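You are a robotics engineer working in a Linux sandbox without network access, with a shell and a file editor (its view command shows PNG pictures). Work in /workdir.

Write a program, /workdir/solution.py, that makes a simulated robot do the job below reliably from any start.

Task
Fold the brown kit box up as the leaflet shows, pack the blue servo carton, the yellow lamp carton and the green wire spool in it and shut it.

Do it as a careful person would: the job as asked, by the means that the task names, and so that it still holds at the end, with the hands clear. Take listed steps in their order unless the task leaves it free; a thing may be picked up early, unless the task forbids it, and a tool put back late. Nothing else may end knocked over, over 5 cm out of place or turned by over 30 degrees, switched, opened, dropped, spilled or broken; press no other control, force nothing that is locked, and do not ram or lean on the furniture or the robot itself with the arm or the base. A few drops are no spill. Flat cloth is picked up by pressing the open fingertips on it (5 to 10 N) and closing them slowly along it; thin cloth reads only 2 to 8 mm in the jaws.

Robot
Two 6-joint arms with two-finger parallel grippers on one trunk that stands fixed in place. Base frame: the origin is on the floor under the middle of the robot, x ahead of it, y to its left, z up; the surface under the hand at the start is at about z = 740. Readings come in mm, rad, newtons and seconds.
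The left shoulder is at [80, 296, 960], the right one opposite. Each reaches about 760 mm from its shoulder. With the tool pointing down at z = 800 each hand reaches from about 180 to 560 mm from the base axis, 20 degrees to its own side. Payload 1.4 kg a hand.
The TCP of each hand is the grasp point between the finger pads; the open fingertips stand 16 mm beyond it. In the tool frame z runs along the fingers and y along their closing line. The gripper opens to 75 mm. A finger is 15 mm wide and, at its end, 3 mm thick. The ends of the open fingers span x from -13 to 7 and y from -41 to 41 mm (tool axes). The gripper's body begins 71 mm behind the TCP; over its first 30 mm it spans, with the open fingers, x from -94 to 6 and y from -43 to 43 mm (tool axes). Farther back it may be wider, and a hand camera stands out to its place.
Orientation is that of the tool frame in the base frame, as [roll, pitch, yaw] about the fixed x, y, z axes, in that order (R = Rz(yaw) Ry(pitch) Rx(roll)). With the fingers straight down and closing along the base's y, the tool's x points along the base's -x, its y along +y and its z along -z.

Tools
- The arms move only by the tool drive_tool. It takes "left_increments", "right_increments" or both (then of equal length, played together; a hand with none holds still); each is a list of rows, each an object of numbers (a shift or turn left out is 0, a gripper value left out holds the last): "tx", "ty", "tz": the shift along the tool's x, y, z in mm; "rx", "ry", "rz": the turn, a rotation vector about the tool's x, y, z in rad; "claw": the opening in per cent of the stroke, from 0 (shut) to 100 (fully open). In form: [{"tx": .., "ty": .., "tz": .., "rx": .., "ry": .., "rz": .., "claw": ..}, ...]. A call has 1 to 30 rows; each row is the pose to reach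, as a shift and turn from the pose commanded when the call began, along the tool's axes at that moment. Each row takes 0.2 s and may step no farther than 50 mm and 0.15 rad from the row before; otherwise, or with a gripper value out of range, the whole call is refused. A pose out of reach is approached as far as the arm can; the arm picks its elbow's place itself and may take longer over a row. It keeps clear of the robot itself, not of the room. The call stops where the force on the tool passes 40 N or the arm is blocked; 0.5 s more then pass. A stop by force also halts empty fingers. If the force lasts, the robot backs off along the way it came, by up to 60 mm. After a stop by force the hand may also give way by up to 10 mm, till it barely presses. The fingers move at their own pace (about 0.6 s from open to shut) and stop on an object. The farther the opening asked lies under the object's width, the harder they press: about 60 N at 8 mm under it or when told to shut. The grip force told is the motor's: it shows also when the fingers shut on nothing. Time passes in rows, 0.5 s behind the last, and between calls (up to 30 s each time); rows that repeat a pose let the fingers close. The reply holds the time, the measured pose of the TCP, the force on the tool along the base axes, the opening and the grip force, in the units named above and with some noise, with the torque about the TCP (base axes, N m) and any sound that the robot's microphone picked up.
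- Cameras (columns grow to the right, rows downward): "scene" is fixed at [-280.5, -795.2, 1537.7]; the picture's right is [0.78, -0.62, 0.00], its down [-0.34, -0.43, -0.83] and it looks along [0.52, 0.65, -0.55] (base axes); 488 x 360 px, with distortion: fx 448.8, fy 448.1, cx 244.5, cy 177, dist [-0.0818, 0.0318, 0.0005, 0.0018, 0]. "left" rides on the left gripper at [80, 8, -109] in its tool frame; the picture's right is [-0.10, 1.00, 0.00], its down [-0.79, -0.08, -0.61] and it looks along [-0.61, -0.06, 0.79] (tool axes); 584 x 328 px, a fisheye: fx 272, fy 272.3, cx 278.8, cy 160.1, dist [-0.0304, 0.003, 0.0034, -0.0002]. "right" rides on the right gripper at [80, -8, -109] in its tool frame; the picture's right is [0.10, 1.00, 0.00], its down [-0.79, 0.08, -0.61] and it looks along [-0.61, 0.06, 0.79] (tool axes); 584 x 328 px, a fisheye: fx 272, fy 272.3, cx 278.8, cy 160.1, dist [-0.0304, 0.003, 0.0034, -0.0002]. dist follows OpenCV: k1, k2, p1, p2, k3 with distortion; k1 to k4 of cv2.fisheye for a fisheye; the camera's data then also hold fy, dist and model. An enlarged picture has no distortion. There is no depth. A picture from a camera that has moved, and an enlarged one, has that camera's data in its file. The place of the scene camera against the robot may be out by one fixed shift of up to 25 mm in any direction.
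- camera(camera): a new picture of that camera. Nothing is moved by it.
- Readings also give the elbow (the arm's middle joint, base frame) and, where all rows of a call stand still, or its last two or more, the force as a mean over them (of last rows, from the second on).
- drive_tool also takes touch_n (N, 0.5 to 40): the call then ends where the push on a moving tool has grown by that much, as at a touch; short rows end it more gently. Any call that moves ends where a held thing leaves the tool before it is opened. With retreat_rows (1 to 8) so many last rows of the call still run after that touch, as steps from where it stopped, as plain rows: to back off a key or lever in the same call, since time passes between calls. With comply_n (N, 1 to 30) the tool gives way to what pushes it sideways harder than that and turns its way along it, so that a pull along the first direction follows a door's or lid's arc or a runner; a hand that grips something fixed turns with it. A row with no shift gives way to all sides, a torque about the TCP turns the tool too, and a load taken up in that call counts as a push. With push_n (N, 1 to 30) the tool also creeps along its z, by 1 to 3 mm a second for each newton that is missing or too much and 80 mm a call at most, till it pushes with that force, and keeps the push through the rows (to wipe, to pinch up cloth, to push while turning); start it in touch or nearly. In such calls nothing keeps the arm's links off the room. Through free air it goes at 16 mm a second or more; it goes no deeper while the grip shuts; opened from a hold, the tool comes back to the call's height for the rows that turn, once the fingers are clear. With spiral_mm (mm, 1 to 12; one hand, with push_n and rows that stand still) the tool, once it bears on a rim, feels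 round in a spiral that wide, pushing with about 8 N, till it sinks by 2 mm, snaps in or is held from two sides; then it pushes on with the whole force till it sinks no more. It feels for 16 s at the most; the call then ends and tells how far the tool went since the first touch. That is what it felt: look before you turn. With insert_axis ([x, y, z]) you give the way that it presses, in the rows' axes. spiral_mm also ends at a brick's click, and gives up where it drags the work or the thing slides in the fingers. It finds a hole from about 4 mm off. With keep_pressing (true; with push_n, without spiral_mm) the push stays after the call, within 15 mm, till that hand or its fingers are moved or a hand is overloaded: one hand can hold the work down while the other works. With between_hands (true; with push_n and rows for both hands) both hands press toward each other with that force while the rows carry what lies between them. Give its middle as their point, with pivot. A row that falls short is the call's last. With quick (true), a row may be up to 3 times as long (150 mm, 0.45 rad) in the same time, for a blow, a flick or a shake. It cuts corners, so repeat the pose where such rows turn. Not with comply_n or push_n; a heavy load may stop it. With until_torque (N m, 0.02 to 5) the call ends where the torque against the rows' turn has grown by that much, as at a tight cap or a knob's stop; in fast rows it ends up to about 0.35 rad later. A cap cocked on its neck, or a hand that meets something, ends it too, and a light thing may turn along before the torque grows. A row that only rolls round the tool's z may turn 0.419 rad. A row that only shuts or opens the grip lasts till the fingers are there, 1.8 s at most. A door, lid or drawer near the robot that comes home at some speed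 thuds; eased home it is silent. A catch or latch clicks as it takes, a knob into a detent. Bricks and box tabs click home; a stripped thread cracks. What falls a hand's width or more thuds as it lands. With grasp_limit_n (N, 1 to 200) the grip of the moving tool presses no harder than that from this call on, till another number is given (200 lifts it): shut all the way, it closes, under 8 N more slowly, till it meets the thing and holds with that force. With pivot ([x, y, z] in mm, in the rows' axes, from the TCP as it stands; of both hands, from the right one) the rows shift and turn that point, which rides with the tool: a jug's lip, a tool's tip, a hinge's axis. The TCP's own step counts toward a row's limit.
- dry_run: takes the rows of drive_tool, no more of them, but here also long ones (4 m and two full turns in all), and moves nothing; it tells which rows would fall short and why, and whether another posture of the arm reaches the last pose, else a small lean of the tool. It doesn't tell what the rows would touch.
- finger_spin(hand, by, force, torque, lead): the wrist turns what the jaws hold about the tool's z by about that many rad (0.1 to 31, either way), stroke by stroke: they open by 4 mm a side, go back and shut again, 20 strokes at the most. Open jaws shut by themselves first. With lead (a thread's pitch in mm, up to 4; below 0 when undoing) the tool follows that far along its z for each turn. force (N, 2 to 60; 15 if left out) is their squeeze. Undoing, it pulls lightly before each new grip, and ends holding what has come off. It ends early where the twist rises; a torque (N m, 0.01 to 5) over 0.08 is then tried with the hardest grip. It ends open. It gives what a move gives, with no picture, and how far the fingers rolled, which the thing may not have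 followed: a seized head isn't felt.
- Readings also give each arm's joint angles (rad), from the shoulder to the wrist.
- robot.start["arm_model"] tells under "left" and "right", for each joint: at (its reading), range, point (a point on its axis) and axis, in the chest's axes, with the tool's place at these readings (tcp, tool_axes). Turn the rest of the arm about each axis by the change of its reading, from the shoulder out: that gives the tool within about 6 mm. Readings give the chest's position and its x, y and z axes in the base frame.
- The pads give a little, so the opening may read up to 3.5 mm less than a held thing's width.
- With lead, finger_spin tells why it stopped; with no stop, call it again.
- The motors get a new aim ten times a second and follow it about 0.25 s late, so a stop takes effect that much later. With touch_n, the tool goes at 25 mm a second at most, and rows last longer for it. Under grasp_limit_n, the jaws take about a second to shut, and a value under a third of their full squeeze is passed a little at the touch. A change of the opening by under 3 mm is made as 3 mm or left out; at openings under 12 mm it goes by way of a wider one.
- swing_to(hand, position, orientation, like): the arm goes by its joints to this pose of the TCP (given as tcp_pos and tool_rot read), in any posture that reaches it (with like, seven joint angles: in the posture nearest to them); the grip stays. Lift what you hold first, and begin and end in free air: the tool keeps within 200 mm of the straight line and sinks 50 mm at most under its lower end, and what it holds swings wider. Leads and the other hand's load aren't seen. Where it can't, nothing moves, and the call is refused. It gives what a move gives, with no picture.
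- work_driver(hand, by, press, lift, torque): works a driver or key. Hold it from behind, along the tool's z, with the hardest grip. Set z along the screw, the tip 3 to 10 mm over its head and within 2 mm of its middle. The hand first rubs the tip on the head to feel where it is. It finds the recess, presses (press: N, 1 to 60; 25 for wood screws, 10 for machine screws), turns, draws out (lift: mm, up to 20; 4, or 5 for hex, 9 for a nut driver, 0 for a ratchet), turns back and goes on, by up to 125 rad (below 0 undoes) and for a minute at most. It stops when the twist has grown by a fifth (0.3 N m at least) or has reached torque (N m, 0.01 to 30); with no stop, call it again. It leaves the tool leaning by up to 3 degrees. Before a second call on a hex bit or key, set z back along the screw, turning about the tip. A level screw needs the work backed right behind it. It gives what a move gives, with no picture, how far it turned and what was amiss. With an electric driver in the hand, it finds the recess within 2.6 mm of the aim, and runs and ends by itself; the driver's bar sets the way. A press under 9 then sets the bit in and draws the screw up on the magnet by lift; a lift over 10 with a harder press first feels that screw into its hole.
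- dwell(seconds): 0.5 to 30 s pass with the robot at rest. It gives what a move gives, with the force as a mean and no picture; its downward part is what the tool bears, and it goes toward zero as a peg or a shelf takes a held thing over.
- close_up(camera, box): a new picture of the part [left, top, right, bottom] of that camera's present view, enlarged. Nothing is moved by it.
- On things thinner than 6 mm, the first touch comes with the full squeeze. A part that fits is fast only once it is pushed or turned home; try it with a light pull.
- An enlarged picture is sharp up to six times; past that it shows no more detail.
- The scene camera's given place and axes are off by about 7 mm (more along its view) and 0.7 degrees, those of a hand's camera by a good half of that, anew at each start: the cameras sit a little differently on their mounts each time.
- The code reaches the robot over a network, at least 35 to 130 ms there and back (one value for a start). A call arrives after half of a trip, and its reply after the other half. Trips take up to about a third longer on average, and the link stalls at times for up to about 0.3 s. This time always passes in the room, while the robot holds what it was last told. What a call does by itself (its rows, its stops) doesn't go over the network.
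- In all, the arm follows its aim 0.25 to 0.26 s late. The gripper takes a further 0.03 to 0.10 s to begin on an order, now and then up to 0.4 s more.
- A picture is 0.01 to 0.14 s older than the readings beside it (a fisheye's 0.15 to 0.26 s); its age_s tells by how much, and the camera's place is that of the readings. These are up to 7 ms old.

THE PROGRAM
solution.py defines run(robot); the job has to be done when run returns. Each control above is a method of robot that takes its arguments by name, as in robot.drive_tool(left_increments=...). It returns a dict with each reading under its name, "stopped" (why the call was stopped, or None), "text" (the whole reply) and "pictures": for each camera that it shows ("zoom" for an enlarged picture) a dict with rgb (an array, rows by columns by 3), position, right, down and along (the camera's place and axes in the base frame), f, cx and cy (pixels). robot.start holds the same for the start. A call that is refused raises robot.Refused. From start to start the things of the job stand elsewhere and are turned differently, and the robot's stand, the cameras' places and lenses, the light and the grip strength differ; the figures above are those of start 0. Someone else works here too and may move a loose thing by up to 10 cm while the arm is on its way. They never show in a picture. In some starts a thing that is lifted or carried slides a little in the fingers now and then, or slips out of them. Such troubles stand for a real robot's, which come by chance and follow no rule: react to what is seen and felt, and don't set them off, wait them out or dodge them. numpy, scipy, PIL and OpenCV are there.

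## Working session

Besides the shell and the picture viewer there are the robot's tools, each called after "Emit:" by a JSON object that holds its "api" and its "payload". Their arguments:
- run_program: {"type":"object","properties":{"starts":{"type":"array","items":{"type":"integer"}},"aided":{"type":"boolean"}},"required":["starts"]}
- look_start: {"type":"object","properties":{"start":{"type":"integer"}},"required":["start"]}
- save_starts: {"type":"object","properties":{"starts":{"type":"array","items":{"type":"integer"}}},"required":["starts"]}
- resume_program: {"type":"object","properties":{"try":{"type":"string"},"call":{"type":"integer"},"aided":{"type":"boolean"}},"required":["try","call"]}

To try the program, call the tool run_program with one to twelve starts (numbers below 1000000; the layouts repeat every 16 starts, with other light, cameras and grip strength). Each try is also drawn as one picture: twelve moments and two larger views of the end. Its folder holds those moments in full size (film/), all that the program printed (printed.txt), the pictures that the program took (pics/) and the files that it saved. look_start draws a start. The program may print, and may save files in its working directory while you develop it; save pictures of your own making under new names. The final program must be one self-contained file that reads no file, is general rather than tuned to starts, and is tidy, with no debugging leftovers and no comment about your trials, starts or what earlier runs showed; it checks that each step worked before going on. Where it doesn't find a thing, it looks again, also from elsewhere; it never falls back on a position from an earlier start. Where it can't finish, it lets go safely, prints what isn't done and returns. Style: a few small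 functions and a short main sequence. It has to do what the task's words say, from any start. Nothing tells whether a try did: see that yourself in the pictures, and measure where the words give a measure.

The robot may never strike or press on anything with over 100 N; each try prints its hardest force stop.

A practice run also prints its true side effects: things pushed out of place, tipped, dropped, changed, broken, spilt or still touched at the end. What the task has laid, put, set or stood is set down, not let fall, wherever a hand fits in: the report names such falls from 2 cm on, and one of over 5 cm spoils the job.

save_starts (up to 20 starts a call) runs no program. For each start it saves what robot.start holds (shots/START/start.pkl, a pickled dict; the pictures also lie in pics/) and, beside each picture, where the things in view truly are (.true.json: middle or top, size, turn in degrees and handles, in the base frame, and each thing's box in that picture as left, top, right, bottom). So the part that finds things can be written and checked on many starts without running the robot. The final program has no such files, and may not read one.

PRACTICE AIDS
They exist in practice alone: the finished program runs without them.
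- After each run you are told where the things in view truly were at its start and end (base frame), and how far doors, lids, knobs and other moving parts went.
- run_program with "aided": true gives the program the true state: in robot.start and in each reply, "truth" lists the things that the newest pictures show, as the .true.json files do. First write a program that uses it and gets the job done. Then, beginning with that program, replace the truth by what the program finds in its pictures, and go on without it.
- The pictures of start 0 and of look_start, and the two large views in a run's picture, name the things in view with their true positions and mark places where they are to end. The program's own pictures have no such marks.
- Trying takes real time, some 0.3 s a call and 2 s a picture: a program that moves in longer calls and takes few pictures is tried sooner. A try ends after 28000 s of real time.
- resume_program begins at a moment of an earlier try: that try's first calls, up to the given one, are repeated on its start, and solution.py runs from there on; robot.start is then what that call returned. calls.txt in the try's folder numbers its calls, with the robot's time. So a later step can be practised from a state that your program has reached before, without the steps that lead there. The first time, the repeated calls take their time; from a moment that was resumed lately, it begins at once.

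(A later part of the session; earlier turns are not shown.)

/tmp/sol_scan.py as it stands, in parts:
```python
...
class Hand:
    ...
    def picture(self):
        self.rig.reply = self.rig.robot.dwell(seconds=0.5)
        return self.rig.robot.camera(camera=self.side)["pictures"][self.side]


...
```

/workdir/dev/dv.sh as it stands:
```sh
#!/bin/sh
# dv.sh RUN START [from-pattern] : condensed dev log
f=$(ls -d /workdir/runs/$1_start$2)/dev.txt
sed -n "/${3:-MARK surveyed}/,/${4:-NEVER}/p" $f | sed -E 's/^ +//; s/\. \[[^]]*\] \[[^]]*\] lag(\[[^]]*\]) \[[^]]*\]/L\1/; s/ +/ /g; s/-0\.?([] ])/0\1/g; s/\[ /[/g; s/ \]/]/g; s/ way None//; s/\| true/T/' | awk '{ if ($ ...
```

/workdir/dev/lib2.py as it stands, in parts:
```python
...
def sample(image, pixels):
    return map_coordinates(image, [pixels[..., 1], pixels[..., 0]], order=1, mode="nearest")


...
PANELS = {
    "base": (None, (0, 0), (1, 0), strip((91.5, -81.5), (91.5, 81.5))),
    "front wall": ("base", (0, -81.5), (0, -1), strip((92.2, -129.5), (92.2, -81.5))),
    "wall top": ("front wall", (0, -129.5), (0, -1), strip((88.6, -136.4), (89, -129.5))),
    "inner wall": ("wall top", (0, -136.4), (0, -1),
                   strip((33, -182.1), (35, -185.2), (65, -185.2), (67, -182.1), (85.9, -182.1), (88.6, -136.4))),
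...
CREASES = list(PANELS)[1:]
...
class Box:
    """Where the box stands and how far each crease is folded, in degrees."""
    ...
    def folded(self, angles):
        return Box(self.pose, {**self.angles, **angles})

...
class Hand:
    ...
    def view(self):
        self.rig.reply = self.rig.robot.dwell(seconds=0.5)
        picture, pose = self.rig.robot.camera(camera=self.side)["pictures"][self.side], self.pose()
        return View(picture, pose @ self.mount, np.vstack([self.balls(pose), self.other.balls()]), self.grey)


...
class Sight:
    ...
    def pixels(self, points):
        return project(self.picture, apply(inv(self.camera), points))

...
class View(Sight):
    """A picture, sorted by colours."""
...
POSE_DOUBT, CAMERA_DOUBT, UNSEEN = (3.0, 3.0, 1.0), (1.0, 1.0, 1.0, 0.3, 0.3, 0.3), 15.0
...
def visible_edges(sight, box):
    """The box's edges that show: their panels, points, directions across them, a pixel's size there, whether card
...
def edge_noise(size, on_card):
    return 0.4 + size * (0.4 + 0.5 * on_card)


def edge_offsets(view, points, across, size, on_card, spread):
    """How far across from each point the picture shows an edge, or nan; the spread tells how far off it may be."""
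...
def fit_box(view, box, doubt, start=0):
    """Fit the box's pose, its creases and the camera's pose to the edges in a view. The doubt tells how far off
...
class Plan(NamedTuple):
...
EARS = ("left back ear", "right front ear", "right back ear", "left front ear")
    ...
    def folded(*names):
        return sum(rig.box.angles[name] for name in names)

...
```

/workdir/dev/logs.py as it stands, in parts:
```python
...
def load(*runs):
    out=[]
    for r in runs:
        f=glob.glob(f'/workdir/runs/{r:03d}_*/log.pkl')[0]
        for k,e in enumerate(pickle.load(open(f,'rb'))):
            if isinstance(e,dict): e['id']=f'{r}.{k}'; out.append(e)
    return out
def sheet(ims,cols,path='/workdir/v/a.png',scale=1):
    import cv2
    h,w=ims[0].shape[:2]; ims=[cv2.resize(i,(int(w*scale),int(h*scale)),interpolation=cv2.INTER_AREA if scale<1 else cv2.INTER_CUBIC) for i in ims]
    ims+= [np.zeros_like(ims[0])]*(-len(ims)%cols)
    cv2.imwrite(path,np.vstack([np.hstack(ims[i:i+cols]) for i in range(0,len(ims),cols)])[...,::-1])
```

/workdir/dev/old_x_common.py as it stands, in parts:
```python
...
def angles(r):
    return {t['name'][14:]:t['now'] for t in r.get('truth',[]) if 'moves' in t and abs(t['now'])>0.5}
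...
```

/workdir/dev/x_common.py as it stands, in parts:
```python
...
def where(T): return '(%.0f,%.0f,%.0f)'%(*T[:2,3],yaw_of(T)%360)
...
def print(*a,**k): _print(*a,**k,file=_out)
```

```bash
cd /workdir/dev; sed -i "s/sed -E 's\/^ +\/\/; /sed -E 's\/^ +\/\/; s\/\\\\. \\\\[[^]]*\\\\] \\\\[[^]]*\\\\] lag(\\\\[[^]]*\\\\]) \\\\[[^]]*\\\\]\/L\/; /" dv.sh; ./dv.sh 058 10 | grep -v "^see.*T ([0-9,-]*) *$" | cut -c1-330
```

```text
MARK surveyed 96.2 (425,-77,147) 
PRY right side
plan (425,-77,147) 0.91 right
see14 r t103 102/2 (425,-76,147) T (427,-77,147)  ;along 0.0 lean -6 side -1 tilt 42 ;. squeezed w68  ;. tilted w45 rs25
see15 r t121 135/12 (427,-79,146) rs26 T (428,-79,147) | amiss ls
TURN right side
plan (427,-79,146) 0.49 right
see16 r t128 110/8 (428,-80,146) T (428,-79,147)  ;. pinched right side [28.1 28.9 0] w2 rs56 ;. carried w2 rs57
see17 r t142 133/41 (439,-85,146) rs54 T (444,-88,146) | amiss fw
PUSH right side 147
plan (439,-85,146) 0.82 left
see18 r t146 133/43 (441,-88,146) T (444,-88,146) | amiss b ;hold right [-50.9 49.8 2.3] [-0.11, -0.18, -0.98]
see19 l t157 144/25 (442,-87,146) T (444,-88,146)  ;work left [[-0.47, -0.87, 0.17], [-0.34, 0.0, -0.94], [138.64, -0.87, 32.32]]
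L 
L 
L rs75
L rs105
L rs134
L rs142 rfe-14 rbe-14 ;. held rs144 rfe-22 rbe-22
see20 l t182 109/17 (442,-87,146) rs83 rfe-5 T (444,-88,146) rbe-8 | amiss bw
PRY left side
plan (442,-87,146) 0.77 right
see21 r t191 195/14 (443,-88,146) rbe-4 T (444,-88,146) rbe-8  ;along -58.0 lean 6 side 1 tilt 42 ;. squeezed w68 rfe-8 rbe-8 ;. tilted w52 rfe-8 rbe-8 ls31
see22 r t209 147/18 (435,-85,146) rfe-9 ls24 T (436,-85,146) rbe-8 
PRY left side
plan (435,-85,146) 0.8 right
see23 r t213 163/30 (435,-85,146) rbe-7 T (436,-85,146)  ;along -58.0 lean 0 side 1 tilt 42 ;. squeezed w66  ;. tilted w44 ls88
see24 r t230 159/70 (432,-80,146) rfe-14 ls23 T (420,-74,145) rfe-8 ls44 | amiss ls
see25 r t235 205/37 (421,-74,145) ls43 T (420,-74,145) rfe-8 
TURN left side
plan (421,-74,145) 0.21 right
see26 r t240 178/23 (420,-72,145) T (420,-74,145) rfe-8  ;. pinched left side [27.1 -27.7 0.] w2 rfe-8 ls60 ;. carried w2 rfe-8 ls61
PUSH left side 147
plan (419,-70,145) 0.21 right
see28 l t264 155/23 (419,-70,145) T (421,-72,145)  ;hold left [56.9 30.9 4.5] [-0.18, -0.1, -0.98]
see29 r t271 185/12 (418,-70,145) T (421,-72,145)  ;work right [[0.45, -0.84, 0.3], [0.3, -0.17, -0.94], [-138.24, 1.9, 32.12]]
L 
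L 
L ls79
L ls77
L ls111
L ls111
L ls136
L ls142 lfe-16 lbe-16 ;. held ls146 lfe-26 lbe-26
see30 r t297 151/30 (419,-69,145) lfe-11 T (421,-71,145) lbe-11 
MARK sides 298.7 (419,-69,145) rs84 rfe-9 rbe-8 ls86 lfe-11
PUSH left back ear 160
plan (419,-69,145) 0.95 right
see31 l t309 251/20 (419,-70,145) T (421,-71,145) lbe-11  ;hold left [52.4 -48. 3.1] [-0.21, 0.0, -0.98]
see32 r t316 125/16 (419,-70,145) T (421,-71,145) lbe-11  ;work right [[0.97, 0.06, 0.25], [0.25, -0.43, -0.87], [-119.85, 118.8, 39.36]]
L lbe-11
L lbe-11
L lbe16
L lbe43
L lbe72
L lbe96
L lbe101
L lbe102
L ls91 lbe102
L ls92 lbe103 ;. held ls92 lbe103
see33 r t338 226/49 (424,-69,149) rs85 ls84 lbe78 T (428,-68,150) lbe59 
PUSH left back ear 160
plan (424,-69,149) 0.88 right
see34 l t349 185/55 (425,-68,149) T (428,-68,150) lbe59  ;hold left [21. -3.1 4.2] [-0.18, 0.11, -0.98]
see35 r t356 99/30 (426,-68,149) T (428,-68,150) lbe59 | amiss lbe ;work right [[0.5, 0.87, -0.0], [0.43, -0.25, -0.87], [-70.41, 111.63, 43.95]]
L lbe59
L lbe62
L ls90 lbe91
L ls92 lbe96
L ls92 lbe97
L ls93 lbe132
L ls93 lbe133 ;. held ls93 lbe135
PUSH left back ear 160
plan (426,-67,150) 0.94 right
see37 l t385 223/16 (427,-67,150) T (428,-67,150)  ;hold left [61.4 -10.9 2.9] [-0.11, 0.18, -0.98]
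see38 r t391 154/13 (427,-67,150) T (428,-67,150)  ;work right [[0.97, 0.06, 0.25], [0.25, -0.43, -0.87], [-65.67, 112.85, 43.04]]
L 
L 
L lbe96
L ls83 lbe103
L ls84 lbe103
L lbe103
L ls92 lbe104 ;. held ls92 lbe104
PUSH right front ear 160
plan (429,-63,153) 1.0 left
see40 r t420 202/18 (430,-62,153) T (432,-63,153)  ;hold right [-35.3 33.6 2.3] [-0.0, 0.0, -1.0]
see41 l t427 177/11 (430,-65,153) T (432,-63,153)  ;work left [[0.53, 0.81, 0.25], [-0.25, 0.43, -0.87], [140.88, -106.86, 35.06]]
L 
L 
L rfe12
L rs85 rfe34
L rs87 rfe62
L rfe93
L rfe124
L rs78 rfe157
L rs78 rfe153
L rs77 rfe156 ;. held rs77 rfe156
PUSH right back ear 160
plan (430,-64,153) -0.72 left way [[393.0, -76.0, 205.0], [378.0, -52.0, 206.0]]
SLIDE [-36. -13. 52.] right side left 0.94
see43 l t463 205/62 (429,-62,153) T (432,-63,153) | amiss lf ;. pinched right side [13.6 -54. 0] w2  ;. carried w2 
see44 l t475 216/14 (394,-73,206) lf4 T (395,-74,206) lf0 
SLIDE [-16. 20. 0.] right side left 0.93
see45 l t480 179/85 (391,-73,205) T (395,-74,206) lf0 | amiss bw lf rlw ;. pinched right side [14.6 -60.5 0] w2 lf0 ;. carried w2 lf0
see46 l t494 214/18 (376,-56,205) lf-1 rlw3 T (380,-60,205) | amiss lbe
plan (376,-56,205) -0.29 right
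see47 l t500 234/19 (378,-58,205) T (380,-60,205)  ;hold left [-0.3 -56.2 2.5] [-0.0, -0.0, -1.0]
see48 r t507 167/14 (378,-59,205) T (380,-60,205)  ;work right [[0.53, -0.81, 0.25], [-0.25, -0.43, -0.87], [139.99, 107.84, 30.26]]
L 
L 
L rbe11
L rbe32
L rs80 rbe59
L rs80 rbe94
L rs78 rbe129
L rbe160
L rbe154
L rbe163 ;. held rbe163
PUSH left front ear 160
plan (377,-59,205) 0.96 left
see50 r t543 186/39 (379,-60,205) T (379,-60,205)  ;hold right [50.9 41.1 2.2] [-0.0, -0.2, -0.98]
see51 l t550 163/15 (377,-60,205) T (379,-60,205)  ;work left [[0.97, -0.06, 0.25], [0.25, 0.43, -0.87], [-128.21, -112.34, 38.97]]
L 
L 
L lfe7
L lfe34
L lfe63
L ls84 lfe93
L ls84 lfe102
L lfe102
L lfe101
L ls92 lfe102 ;. held ls92 lfe102
see52 l t572 166/22 (381,-62,203) ls85 lfe82 T (383,-63,203) lfe58 
MARK ears 575.0 (381,-62,203) rs73 rfe89 rbe95 ls85 lfe82 lbe78
PUSH right side 95
plan (381,-62,203) 0.07 right
see53 l t585 200/39 (380,-63,202) T (383,-63,203) lfe58  ;hold left [-55.2 -29.5 3.1] [-0.01, 0.21, -0.98]
see54 r t593 179/40 (381,-63,203) T (383,-63,203) lfe58 | amiss lfe ;work right [[0.5, 0.87, 0.0], [-0.3, 0.17, -0.94], [135.44, -1.87, 45.06]]
L lfe58
L lfe58
L rs92 lfe58 ;. held rs92 lfe58
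see55 r t606 271/24 (382,-64,203) rs83 lfe67 T (383,-63,203) lfe58 
PRY inner wall
plan (382,-64,203) 0.9 right
see56 r t616 175/4 (381,-63,203) lfe59 T (383,-63,203)  ;along 6.666666666666665 lean -6 side -1 tilt 42 ;. squeezed w69  ;. tilted w56 wt40 iw13
PRY inner wall
plan (382,-70,203) 0.9 right
see59 r t639 186/8 (383,-71,203) T (385,-71,203)  ;along 6.666666666666665 lean -6 side -1 tilt 42 ;. squeezed w68  ;. tilted w54 wt59 iw14
MARK pried 660.8 (388,-87,203) wt25 rs83 rfe89 rbe94 ls85 lfe59 lbe76
ROLL
plan (388,-87,203) 0.03 left
see61 r t665 229/18 (387,-86,203) T (390,-87,203)  ;hold right [-10.8 38.7 2.6] [-0.1, -0.17, -0.98]
see62 l t672 239/25 (387,-88,203) T (390,-87,203)  ;work left [[0.98, -0.14, 0.15], [0.21, 0.65, -0.73], [4.5, -207.31, 27.86]]
L 
L 
L 
L fw7 wt42 iw6
L fw18 wt42 iw6 ls81
L w25 fw37 wt47 iw7 ls72 lfe64
L w50 fw58 wt48 iw7 ls69 lfe75
L w47 fw72 wt49 iw8 ls69 lfe82
L w44 fw80 wt50 iw8 ls70 lfe91
L w41 fw89 wt47 iw8 ls71 lfe103
L w41 fw91 wt50 iw8 rfe104 ls74 lfe108
L w41 fw92 wt53 iw9 rfe105 ls76 lfe108
L w41 fw90 wt56 iw10 rfe94 ls77 lfe105
L w41 fw89 wt97 iw15 rs91 rfe93 ls90 lfe90
L w41 fw89 wt98 iw15 rs91 rfe93 ls90 lfe90
L w41 fw89 wt98 iw17 rs91 rfe92 ls90 lfe90
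L w41 fw90 wt98 iw17 rs91 rfe92 ls90 lfe90
L w36 fw90 wt98 iw33 rs91 rfe92 ls90 lfe90
L w36 fw90 wt98 iw33 rs91 rfe92 ls90 lfe90
SAYS 696.5 stopped in row 2 (left hand): the held thing left the tool; the commanded pose is now the measured one
L w31 stopped in row 2 (left hand): fw90 wt98 iw43 rs91 ls90 lfe90
SAYS 697.9 stopped in row 3 (left hand): the held thing left the tool; the commanded pose is now the measured one
L w25 stopped in row 3 (left hand): fw90 wt97 iw54 rs91 ls90 lfe90
L w20 fw90 wt94 iw65 rs90 ls90 lfe90
L w20 fw90 wt93 iw66 rs90 ls90 lfe90 ;. squeezed 45 w18 fw90 wt86 iw75 rs89 ls90 lfe90 ;. squeezed 18 w18 fw90 wt87 iw76 rs89 ls90 lfe90 ;. squeezed 13 w18 fw90 wt87 iw75 rs89 ls90 lfe90 ;. squeezed 10 w18 fw89 wt87 iw75 rs89 ls90 lfe90 ;. squeezed 8 w18 fw89 wt87 iw75 rs89 ls90 lfe90
see63 l t721 202/54 (387,-87,203) T (390,-87,204) wt57 iw44 lfe83 | amiss lfe
ROLL
plan (387,-87,203) 0.1 left
see64 r t726 259/36 (388,-87,203) lfe67 T (390,-87,204) wt57 lfe83  ;hold right [19.4 39.4 3.3] [-0.0, -0.2, -0.98]
see65 l t736 221/43 (388,-88,203) lfe71 T (390,-87,204) wt57 lfe83  ;work left [[0.98, -0.14, 0.15], [0.21, 0.65, -0.73], [4.5, -207.31, 27.86]]
L wt57 iw44 lfe83
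L wt57 iw44 lfe83
L wt57 iw44 lfe83
L wt57 iw44 lfe83
L wt57 iw44 lfe83
L wt57 iw44 lfe83
L w25 wt57 iw44 lfe83
L w50 wt57 iw44 lfe83
L w50 wt57 iw44 lfe83
L w47 wt58 iw44 lfe83
L w47 wt57 iw44 lfe83
L w44 fw55 wt58 iw44 lfe83
L w44 fw56 wt58 iw44 lfe83
L w41 fw71 wt57 iw44 lfe86
L w41 fw83 iw43 lfe88
L w38 fw79 lfe88
L w38 fw79 wt55 lfe88
L w38 fw78 wt56 lfe88
L w38 fw78 wt57 lfe88
L w41 fw81 wt63 iw51 ls87 lfe89
L w41 fw80 wt64 iw51 ls87 lfe88
L w41 fw82 wt69 iw55 rs89 ls89 lfe89
L w36 fw85 wt75 iw60 rs89 ls89 lfe89
L w30 fw88 wt81 iw63 rs88 ls89 lfe90
L w25 fw90 wt86 iw65 rs89 rfe92 ls89 lfe90
L w18 fw90 wt86 iw75 rs89 ls89 lfe90
L w18 fw90 wt86 iw76 rs89 ls89 lfe90 ;. squeezed 45 w15 fw90 wt77 iw90 rs88 ls89 lfe90 ;. squeezed 18 w15 fw90 wt78 iw89 rs88 ls89 lfe90 ;. squeezed 13 w15 fw90 wt78 iw90 rs88 ls89 lfe90 ;. squeezed 10 w15 fw89 wt78 iw89 rs88 ls89 lfe90 ;. squeezed 8 w15 fw89 wt78 iw89 rs88 ls89 lfe90
see66 l t786 164/69 (388,-86,203) iw57 T (390,-87,203) wt57 iw52 lfe83 
ROLL
plan (388,-86,203) 0.02 left
see67 r t792 231/57 (387,-87,203) T (390,-87,203) wt57 iw52 lfe83 | amiss fw ;hold right [23.4 34. 2.4] [-0.11, -0.17, -0.98]
see68 l t800 224/55 (388,-88,203) T (390,-87,203) wt57 iw52 lfe83  ;work left [[0.98, -0.14, 0.15], [0.21, 0.65, -0.73], [4.5, -207.31, 27.86]]
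L wt57 iw52 lfe83
L wt57 iw52 lfe83
L wt57 iw52 lfe83
L wt57 iw52 lfe83
L wt57 iw52 lfe83
L wt57 iw52 lfe83
L w25 wt57 iw52 lfe83
L w50 wt57 iw52 lfe83
L w50 wt57 iw52 lfe83
L w46 wt57 iw52 lfe83
L w46 wt57 iw52 lfe83
L w46 fw53 wt57 iw52 lfe83
L w46 fw53 wt57 iw52 lfe83
L w42 fw69 wt54 iw50 lfe86
L w42 fw82 iw50 lfe88
L w39 fw76 iw51 lfe87
L w39 fw76 iw51 lfe87
L w39 fw73 wt54 iw51 lfe87
L w39 fw73 wt54 iw51 lfe87
L w42 fw78 wt58 rfe94 ls86 lfe88
L w42 fw78 wt58 rfe94 ls86 lfe88
L w42 fw81 wt64 iw60 rs90 ls89 lfe89
L w36 fw84 wt68 iw67 rs89 ls89 lfe89
L w30 fw88 wt75 iw70 ls89 lfe89
L w23 fw90 wt82 iw76 rs89 ls89 lfe90
SAYS 829.9 stopped in row 2 (left hand): the held thing left the tool; the commanded pose is now the measured one
L w16 stopped in row 2 (left hand): fw89 wt77 iw92 rs88 ls89 lfe90 ;. squeezed 45 w8 fw90 wt73 iw107 rs88 ls88 lfe90 ;. squeezed 18 w8 fw90 wt73 iw107 rs88 ls88 lfe90 ;. squeezed 13 w8 fw90 wt73 iw107 rs88 ls88 lfe90 ;. squeezed 10 w9 fw90 wt79 iw102 rs89 ls89 lfe90
SAYS 840.5 heard: click, click ;. squeezed 8 w9 fw90 wt81 iw100 rs89 ls89 lfe90 ;. seated fw90 wt87 iw92 rs89 ls89 lfe90
see69 l t855 260/49 (388,-90,204) rs90 ls88 T (390,-88,203) lfe90 | amiss lfe
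see70 l t863 240/72 (387,-90,203) iw93 T (390,-88,203) lfe90 | amiss iw
see71 r t875 245/37 (389,-88,203) T (390,-88,203) lfe90 
MARK front 877.4 (389,-88,203) fw88 wt85 iw94 rs89 rfe89 rbe94 ls89 lfe72 lbe78
PRY lid flap
plan (389,-88,203) 0.95 right
see72 r t881 231/28 (388,-89,203) T (390,-88,204) wt87 lfe90  ;along -19.333333333333336 lean 0 side 1 tilt 42 ;. squeezed w67 wt87 lfe90 ;. tilted w42 wt87 lf17 lfe90
see73 r t899 245/40 (387,-88,203) lf17 T (389,-87,203) lfe90 
PRY lid flap
plan (387,-88,203) 0.95 right
see74 r t903 234/31 (387,-88,203) T (389,-87,203) wt87 lfe90  ;along -19.333333333333336 lean 0 side 1 tilt 42 ;. squeezed w66 wt87 lfe90 ;. tilted w45 wt87 lf80 lfe90
see75 r t921 207/52 (379,-63,203) lf39 T (380,-63,203) wt87 lfe90 | amiss b l
RAISE LID
plan (379,-63,203) -inf None way [[400.0, -12.0, 179.0]]
SLIDE [21. 51. -24.] right side right 0.96
see76 r t929 137/84 (379,-64,203) lfe79 T (380,-63,203) lfe90 | amiss lfe ;. pinched right side [11.1 -29.4 0] w2 iw92 lfe90 ;. carried w2 iw92 lfe90
see77 r t943 188/72 (395,-16,179) fw91 rs95 T (400,-14,179) wt87 rs90 lfe90 
plan (395,-16,179) 0.52 right
see78 l t953 209/58 (396,-13,179) T (400,-14,179) rs90 lfe90 | amiss rs ;hold left [30.5 -23. 3.2] [-0.11, 0.17, -0.98]
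see79 r t962 137/20 (398,-14,179) lf36 T (400,-14,179) wt88 rs90 lfe90  ;work right [[0.98, -0.15, -0.09], [-0.17, -0.84, -0.52], [-3.13, 356.25, 30.4]]
L wt88 rs90 rbe93 lfe90
L wt88 rs90 rbe93 lfe90
L wt88 rs90 rbe93 lfe90
L wt88 l2 lf41 rs90 rbe93 lfe90
L wt88 bw10 l9 lf46 rs90 rbe93 lfe90
L wt88 bw10 l43 rs90 rbe93 lfe90
L wt88 bw10 l53 rs90 rbe93 lfe90
L wt88 bw10 l48 rs90 rbe93 lfe90
L wt88 bw6 l50 rs90 rbe93 lfe90
L wt88 bw7 l48 rs90 rbe93 lfe90
L wt88 bw16 l44 rs90 rbe93 lfe90
L wt88 bw19 l62 rs90 rbe93 lfe90
L wt88 bw18 l78 rs90 rbe93 lfe90
L wt88 bw17 l110 rs90 rbe93 lfe90
L wt88 bw16 l110 rs90 rbe93 lfe90
L wt88 bw15 l122 rs90 rbe93 lfe90 ;. held wt88 bw14 l122 rs90 lfe90
see80 r t999 255/94 (400,-10,180) fw88 bw23 l46 lf39 rs85 rlw2 T (402,-8,181) iw92 bw14 l67 rs90 lfe90 
RAISE LID
plan (400,-10,180) 0.53 right
see81 l t1006 241/156 (400,-9,181) bw19 T (402,-8,181) wt88 bw14 l67 rs90 lfe90 | amiss iw lfe ;hold left [46.9 -39. 3.] [-0.0, 0.21, -0.98]
see82 r t1017 62/40 (401,-3,181) T (402,-8,181) wt88 bw4 l67 lf37 rs90 lfe90  ;work right [[0.98, -0.15, -0.09], [-0.17, -0.84, -0.52], [-3.13, 356.25, 30.4]]
L wt88 iw92 bw4 l67 lf37 rs90 lfe90
L wt88 iw92 bw4 l67 lf37 rs90 lfe90
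L wt88 iw92 bw4 l67 lf37 rs90 lfe90
L wt88 iw92 bw4 l67 lf37 rs90 lfe90
L wt88 iw92 bw4 l67 lf37 rs90 lfe90
L wt88 iw92 bw4 l67 lf37 rs90 lfe90
L wt88 iw92 bw4 l67 lf37 rs90 lfe90
L wt88 iw92 bw4 l67 lf37 rs90 lfe90
L wt88 iw92 bw5 l75 lf37 rs90 lfe90
L wt88 iw92 bw9 l97 lf37 rs90 lfe90
L wt88 iw92 bw8 l97 lf37 rs90 lfe90
L wt88 iw92 bw11 l107 lf37 rs90 lfe90
L wt88 iw92 bw13 l119 lf37 rs90 lfe90
L wt88 iw92 l126 lf31 rs90 lfe90 lbe85 ;. held wt88 iw92 l126 lf30 rs90 lfe90 lbe85
see83 r t1061 277/32 (400,-8,181) fw86 bw6 l70 T (402,-8,181) wt88 bw17 lf30 lfe90 lbe85 
RAISE LID
plan (400,-8,181) 0.52 right
see84 l t1068 265/142 (399,-7,181) T (402,-8,181) fw89 wt88 bw17 lf30 lfe90 lbe85 | amiss wt ;hold left [48.8 -30.5 3.1] [-0.0, 0.2, -0.98]
see85 r t1081 88/14 (398,-10,182) T (402,-8,181) fw89 wt88 lf30 lfe90  ;work right [[0.98, -0.15, -0.09], [-0.17, -0.84, -0.52], [-3.13, 356.25, 30.4]]
L fw89 wt88 lf30 lfe90
L fw89 wt88 lf30 lfe90
L fw89 wt88 lf30 lfe90
L fw89 wt88 lf30 lfe90
L fw89 wt88 lf30 lfe90
L fw89 wt88 lf30 lfe90
L fw89 wt88 lf30 lfe90
L fw89 wt88 lf30 lfe90
L fw89 wt88 lf30 lfe90
L fw89 wt88 l88 lf30 lfe90
L fw89 wt88 l88 lf30 lfe90
L fw89 wt88 l104 lf30 lfe90
L fw89 wt88 bw12 l115 lf30 lfe90
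L fw89 wt88 bw15 l125 lf30 lfe90 lbe81 ;. held fw89 wt88 bw15 l125 lf30 lfe90 lbe81
see86 r t1118 290/65 (399,-8,181) fw88 bw5 l71 T (402,-8,181) bw15 lf30 lfe90 
TROUBLE folding the back wall
MARK end 1121.9 (399,-8,181) fw88 wt85 iw95 bw5 l71 lf35 rs89 rfe90 rbe92 ls90 lfe79 lbe78
```

```bash
cd /workdir/dev; cat vw.py logs.py; ls ../runs/058_start10 ../runs/058_start10/film; head -3 ../runs/058_start10/calls.txt
```

```text
from fake import *
from logs import sheet
import glob
globals().update({k:v for k,v in vars(S).items() if not k.startswith('__') and k!='print'})
def entries(run):
    L=pickle.load(open(glob.glob(f'/workdir/runs/{run}*/log.pkl')[0],'rb'))
    for k,e in enumerate(L): e['pic']['rgb']=cv2.imdecode(e['pic']['rgb'],1); e['id']=f'{run}.{k}'
    return L
def view_of(e,camera=None): return View(e['pic'],e['pose']@e['mount'] if camera is None else camera,np.vstack(e['balls']),e['grey'])
def draw(v,box,camera=None,tag='',s=1):
    v=copy(v); v.camera=v.camera if camera is None else camera; im=v.picture['rgb'].copy(); im[v.clear==0]=im[v.clear==0]*.6+(40,0,0); im=cv2.resize(im,None,fx=s,fy=s,interpolation=cv2.INTER_CUBIC)
    p,a,size,card,J=visible_edges(v,box); o=edge_offsets(v,p,a,size,card,2+0*size)
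    for u,ok,c in zip(v.pixels(p),abs(o)<1.2*edge_noise(size,card),card): cv2.circle(im,tuple(int(t) for t in (u+.5)*s),2,((0,255,255) if c else (0,255,0)) if ok else (255,0,0),-1)
    cv2.putText(im,tag,(5,20),0,.6,(255,255,0),2); return im
if __name__=='__main__':
    ims=[]
    for a in sys.argv[1:]:
        run,ks=a.split(':'); L=entries(run)
        for k in ks.split(','):
            e=L[int(k)]; f=e['fit']; ims.append(draw(view_of(e),Box(*(f[:2] if f else e['true'])),f[2] if f else None,e['id']))
    sheet(ims,min(3,len(ims)),scale=.9 if len(ims)>2 else 1.3)
import pickle,glob,numpy as np
def load(*runs):
    out=[]
    for r in runs:
        f=glob.glob(f'/workdir/runs/{r:03d}_*/log.pkl')[0]
        for k,e in enumerate(pickle.load(open(f,'rb'))):
            if isinstance(e,dict): e['id']=f'{r}.{k}'; out.append(e)
    return out
def sheet(ims,cols,path='/workdir/v/a.png',scale=1):
    import cv2
    h,w=ims[0].shape[:2]; ims=[cv2.resize(i,(int(w*scale),int(h*scale)),interpolation=cv2.INTER_AREA if scale<1 else cv2.INTER_CUBIC) for i in ims]
    ims+= [np.zeros_like(ims[0])]*(-len(ims)%cols)
    cv2.imwrite(path,np.vstack([np.hstack(ims[i:i+cols]) for i in range(0,len(ims),cols)])[...,::-1])
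../runs/058_start10:
calls.txt
dev.txt
ears.pkl
end.pkl
film
film.png
front.pkl
log.pkl
pics
pried.pkl
printed.txt
sides.pkl
solution.py
surveyed.pkl

../runs/058_start10/film:
00_0s.png
01_39s.png
02_96s.png
03_145s.png
04_212s.png
05_292s.png
06_361s.png
07_500s.png
08_684s.png
09_842s.png
10_988s.png
11_1122s.png
1 1.3 s dwell
2 1.4 s camera
3 2.6 s dwell
```

```bash
cd /workdir/dev; cat > vw.py <<'E'
from fake import *
from logs import sheet
import glob
globals().update({k:v for k,v in vars(S).items() if not k.startswith('__') and k!='print'})
def entries(run):
    L=pickle.load(open(glob.glob(f'/workdir/runs/{run}/log.pkl')[0],'rb'))
    for k,e in enumerate(L): e['pic']['rgb']=cv2.imdecode(e['pic']['rgb'],1); e['id']=f'{run}.{k}'
    return L
def view_of(e,camera=None): return View(e['pic'],e['pose']@e['mount'] if camera is None else camera,np.vstack(e['balls']),e['grey'])
def draw(v,box,camera=None,tag='',s=1):
    v=copy(v); v.camera=v.camera if camera is None else camera; im=v.picture['rgb'].copy(); im[v.clear==0]=im[v.clear==0]*.6+(40,0,0); im=cv2.resize(im,None,fx=s,fy=s,interpolation=cv2.INTER_CUBIC)
    _,p,a,size,card,J=visible_edges(v,box); o=edge_offsets(v,p,a,size,card,2+0*size)
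    for u,ok,c in zip(v.pixels(p),abs(o)<1.2*edge_noise(size,card),card): cv2.circle(im,tuple(int(t) for t in (u+.5)*s),1,((0,255,255) if c else (0,255,0)) if ok else (255,0,0),-1)
    cv2.putText(im,tag,(5,20),0,.6,(255,255,0),2); return im
if __name__=='__main__':
    ims=[]
    for a in sys.argv[1:]:
        run,ks=a.split(':'); L=entries(run)
        for k in ks.split(','):
            e=L[int(k)]; f=e['fit']; ims.append(draw(view_of(e),Box(*(f[:2] if f else e['true'])),f[2] if f else None,e['id']))
    sheet(ims,min(2,len(ims)),scale=1.2)
E
export OMP_NUM_THREADS=1; python vw.py 058_start10:52,33 058_start3:47,49
```

```text
(no output)
```

View /workdir/v/a.png

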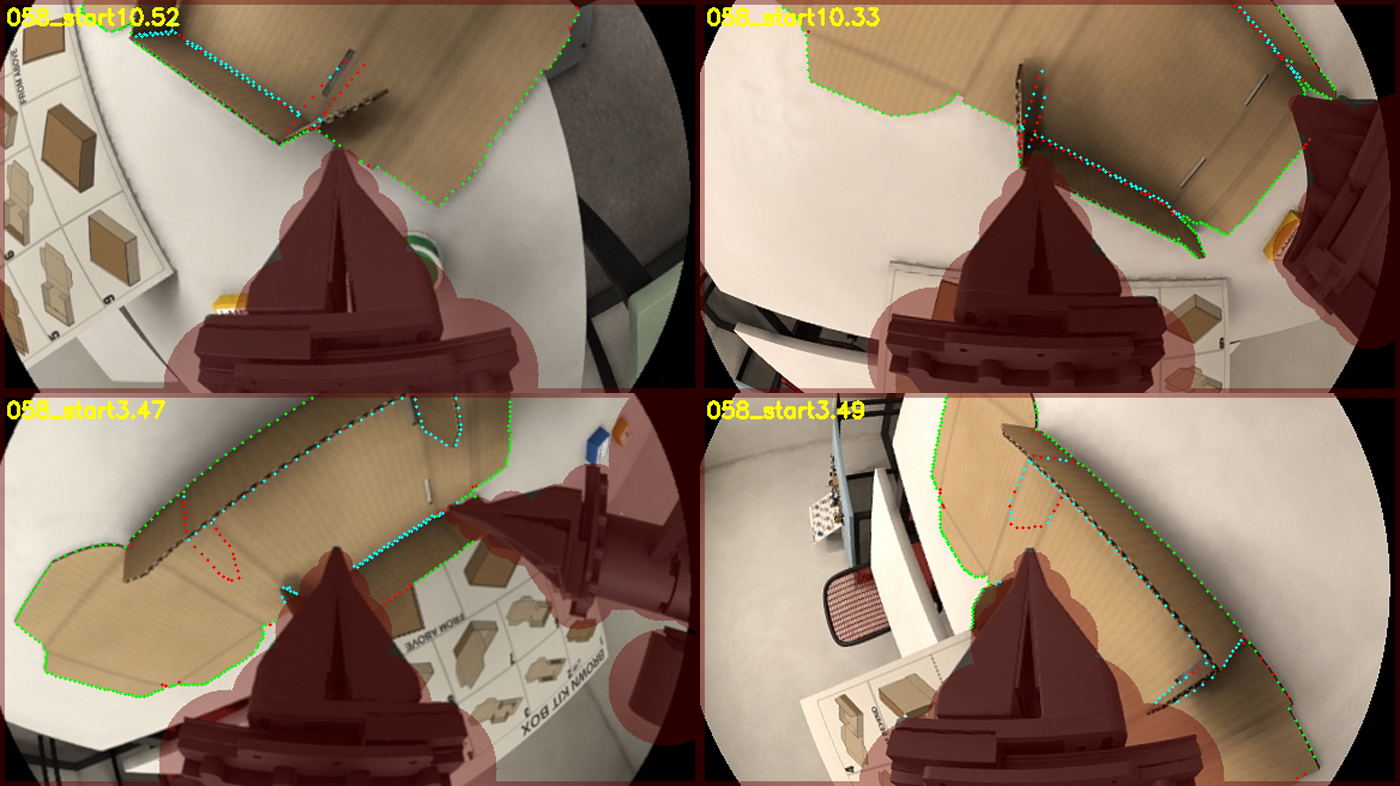

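```bash
cd /workdir/dev; export OMP_NUM_THREADS=1; cat > an33.py <<'E'
from vw import *
import time
def strengths(view,points,across,size,on_card,spread):
    steps = np.arange(-8, 8.1, 0.5) * size[:, None]
    pixels = view.pixels(points[:, None] + steps[..., None] * across[:, None])
    light, warmth = sample(view.light, pixels), sample(view.warmth, pixels)
    fall = np.where(on_card[:, None], abs(light[:, :-4] - light[:, 4:]), warmth[:, :-4] - warmth[:, 4:])
    s=fall/(np.minimum(light[:, :-4], light[:, 4:]) + 10)
    return np.where(abs(steps[:,2:-2])<spread[:,None],s,0).max(1)
good={0:[],1:[]}; bad=[]; ear=[]
rng=np.random.default_rng(0)
for run in('058_start2','058_start3','058_start10'):
    for e in entries(run)[14::2]:
        if not e['fit']: continue
        v=view_of(e); b=Box(e['fit'][0],e['true'][1]); t=time.time(); f=fit_box(v,b,np.r_[POSE_DOUBT,[1.5]*len(CREASES),CAMERA_DOUBT]); dt=time.time()-t; v.camera=f.camera
        k,p,a,size,card,J=visible_edges(v,f.box); s=strengths(v,p,a,size,card,1.2*edge_noise(size,card))
        for c in(0,1): good[c]+=list(s[card==c])
        ise=np.array(['ear' in n for n in PANELS])[k]; ear+=list(s[card&ise])
        b2=f.box.folded({n:f.box.angles[n]+rng.choice((-25,25)) for n in EARS}); k,p,a,size,card,J=visible_edges(v,b2); s=strengths(v,p,a,size,card,1.2*edge_noise(size,card)); ise=np.array(['ear' in n for n in PANELS])[k]; bad+=list(s[card&ise])
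for n,x in(('sil',good[0]),('card',good[1]),('ear',ear),('wrong ear',bad)): print(n,len(x),np.percentile(x,(10,25,50,75,90)).round(3).tolist())
print(dt)
E
python an33.py
```

```text
sil 10904 [0.112, 0.139, 0.158, 0.187, 0.233]
card 7448 [0.068, 0.135, 0.293, 0.479, 0.798]
ear 2267 [0.091, 0.202, 0.4, 0.786, 1.107]
wrong ear 2747 [0.012, 0.023, 0.046, 0.136, 0.363]
0.17058372497558594
```

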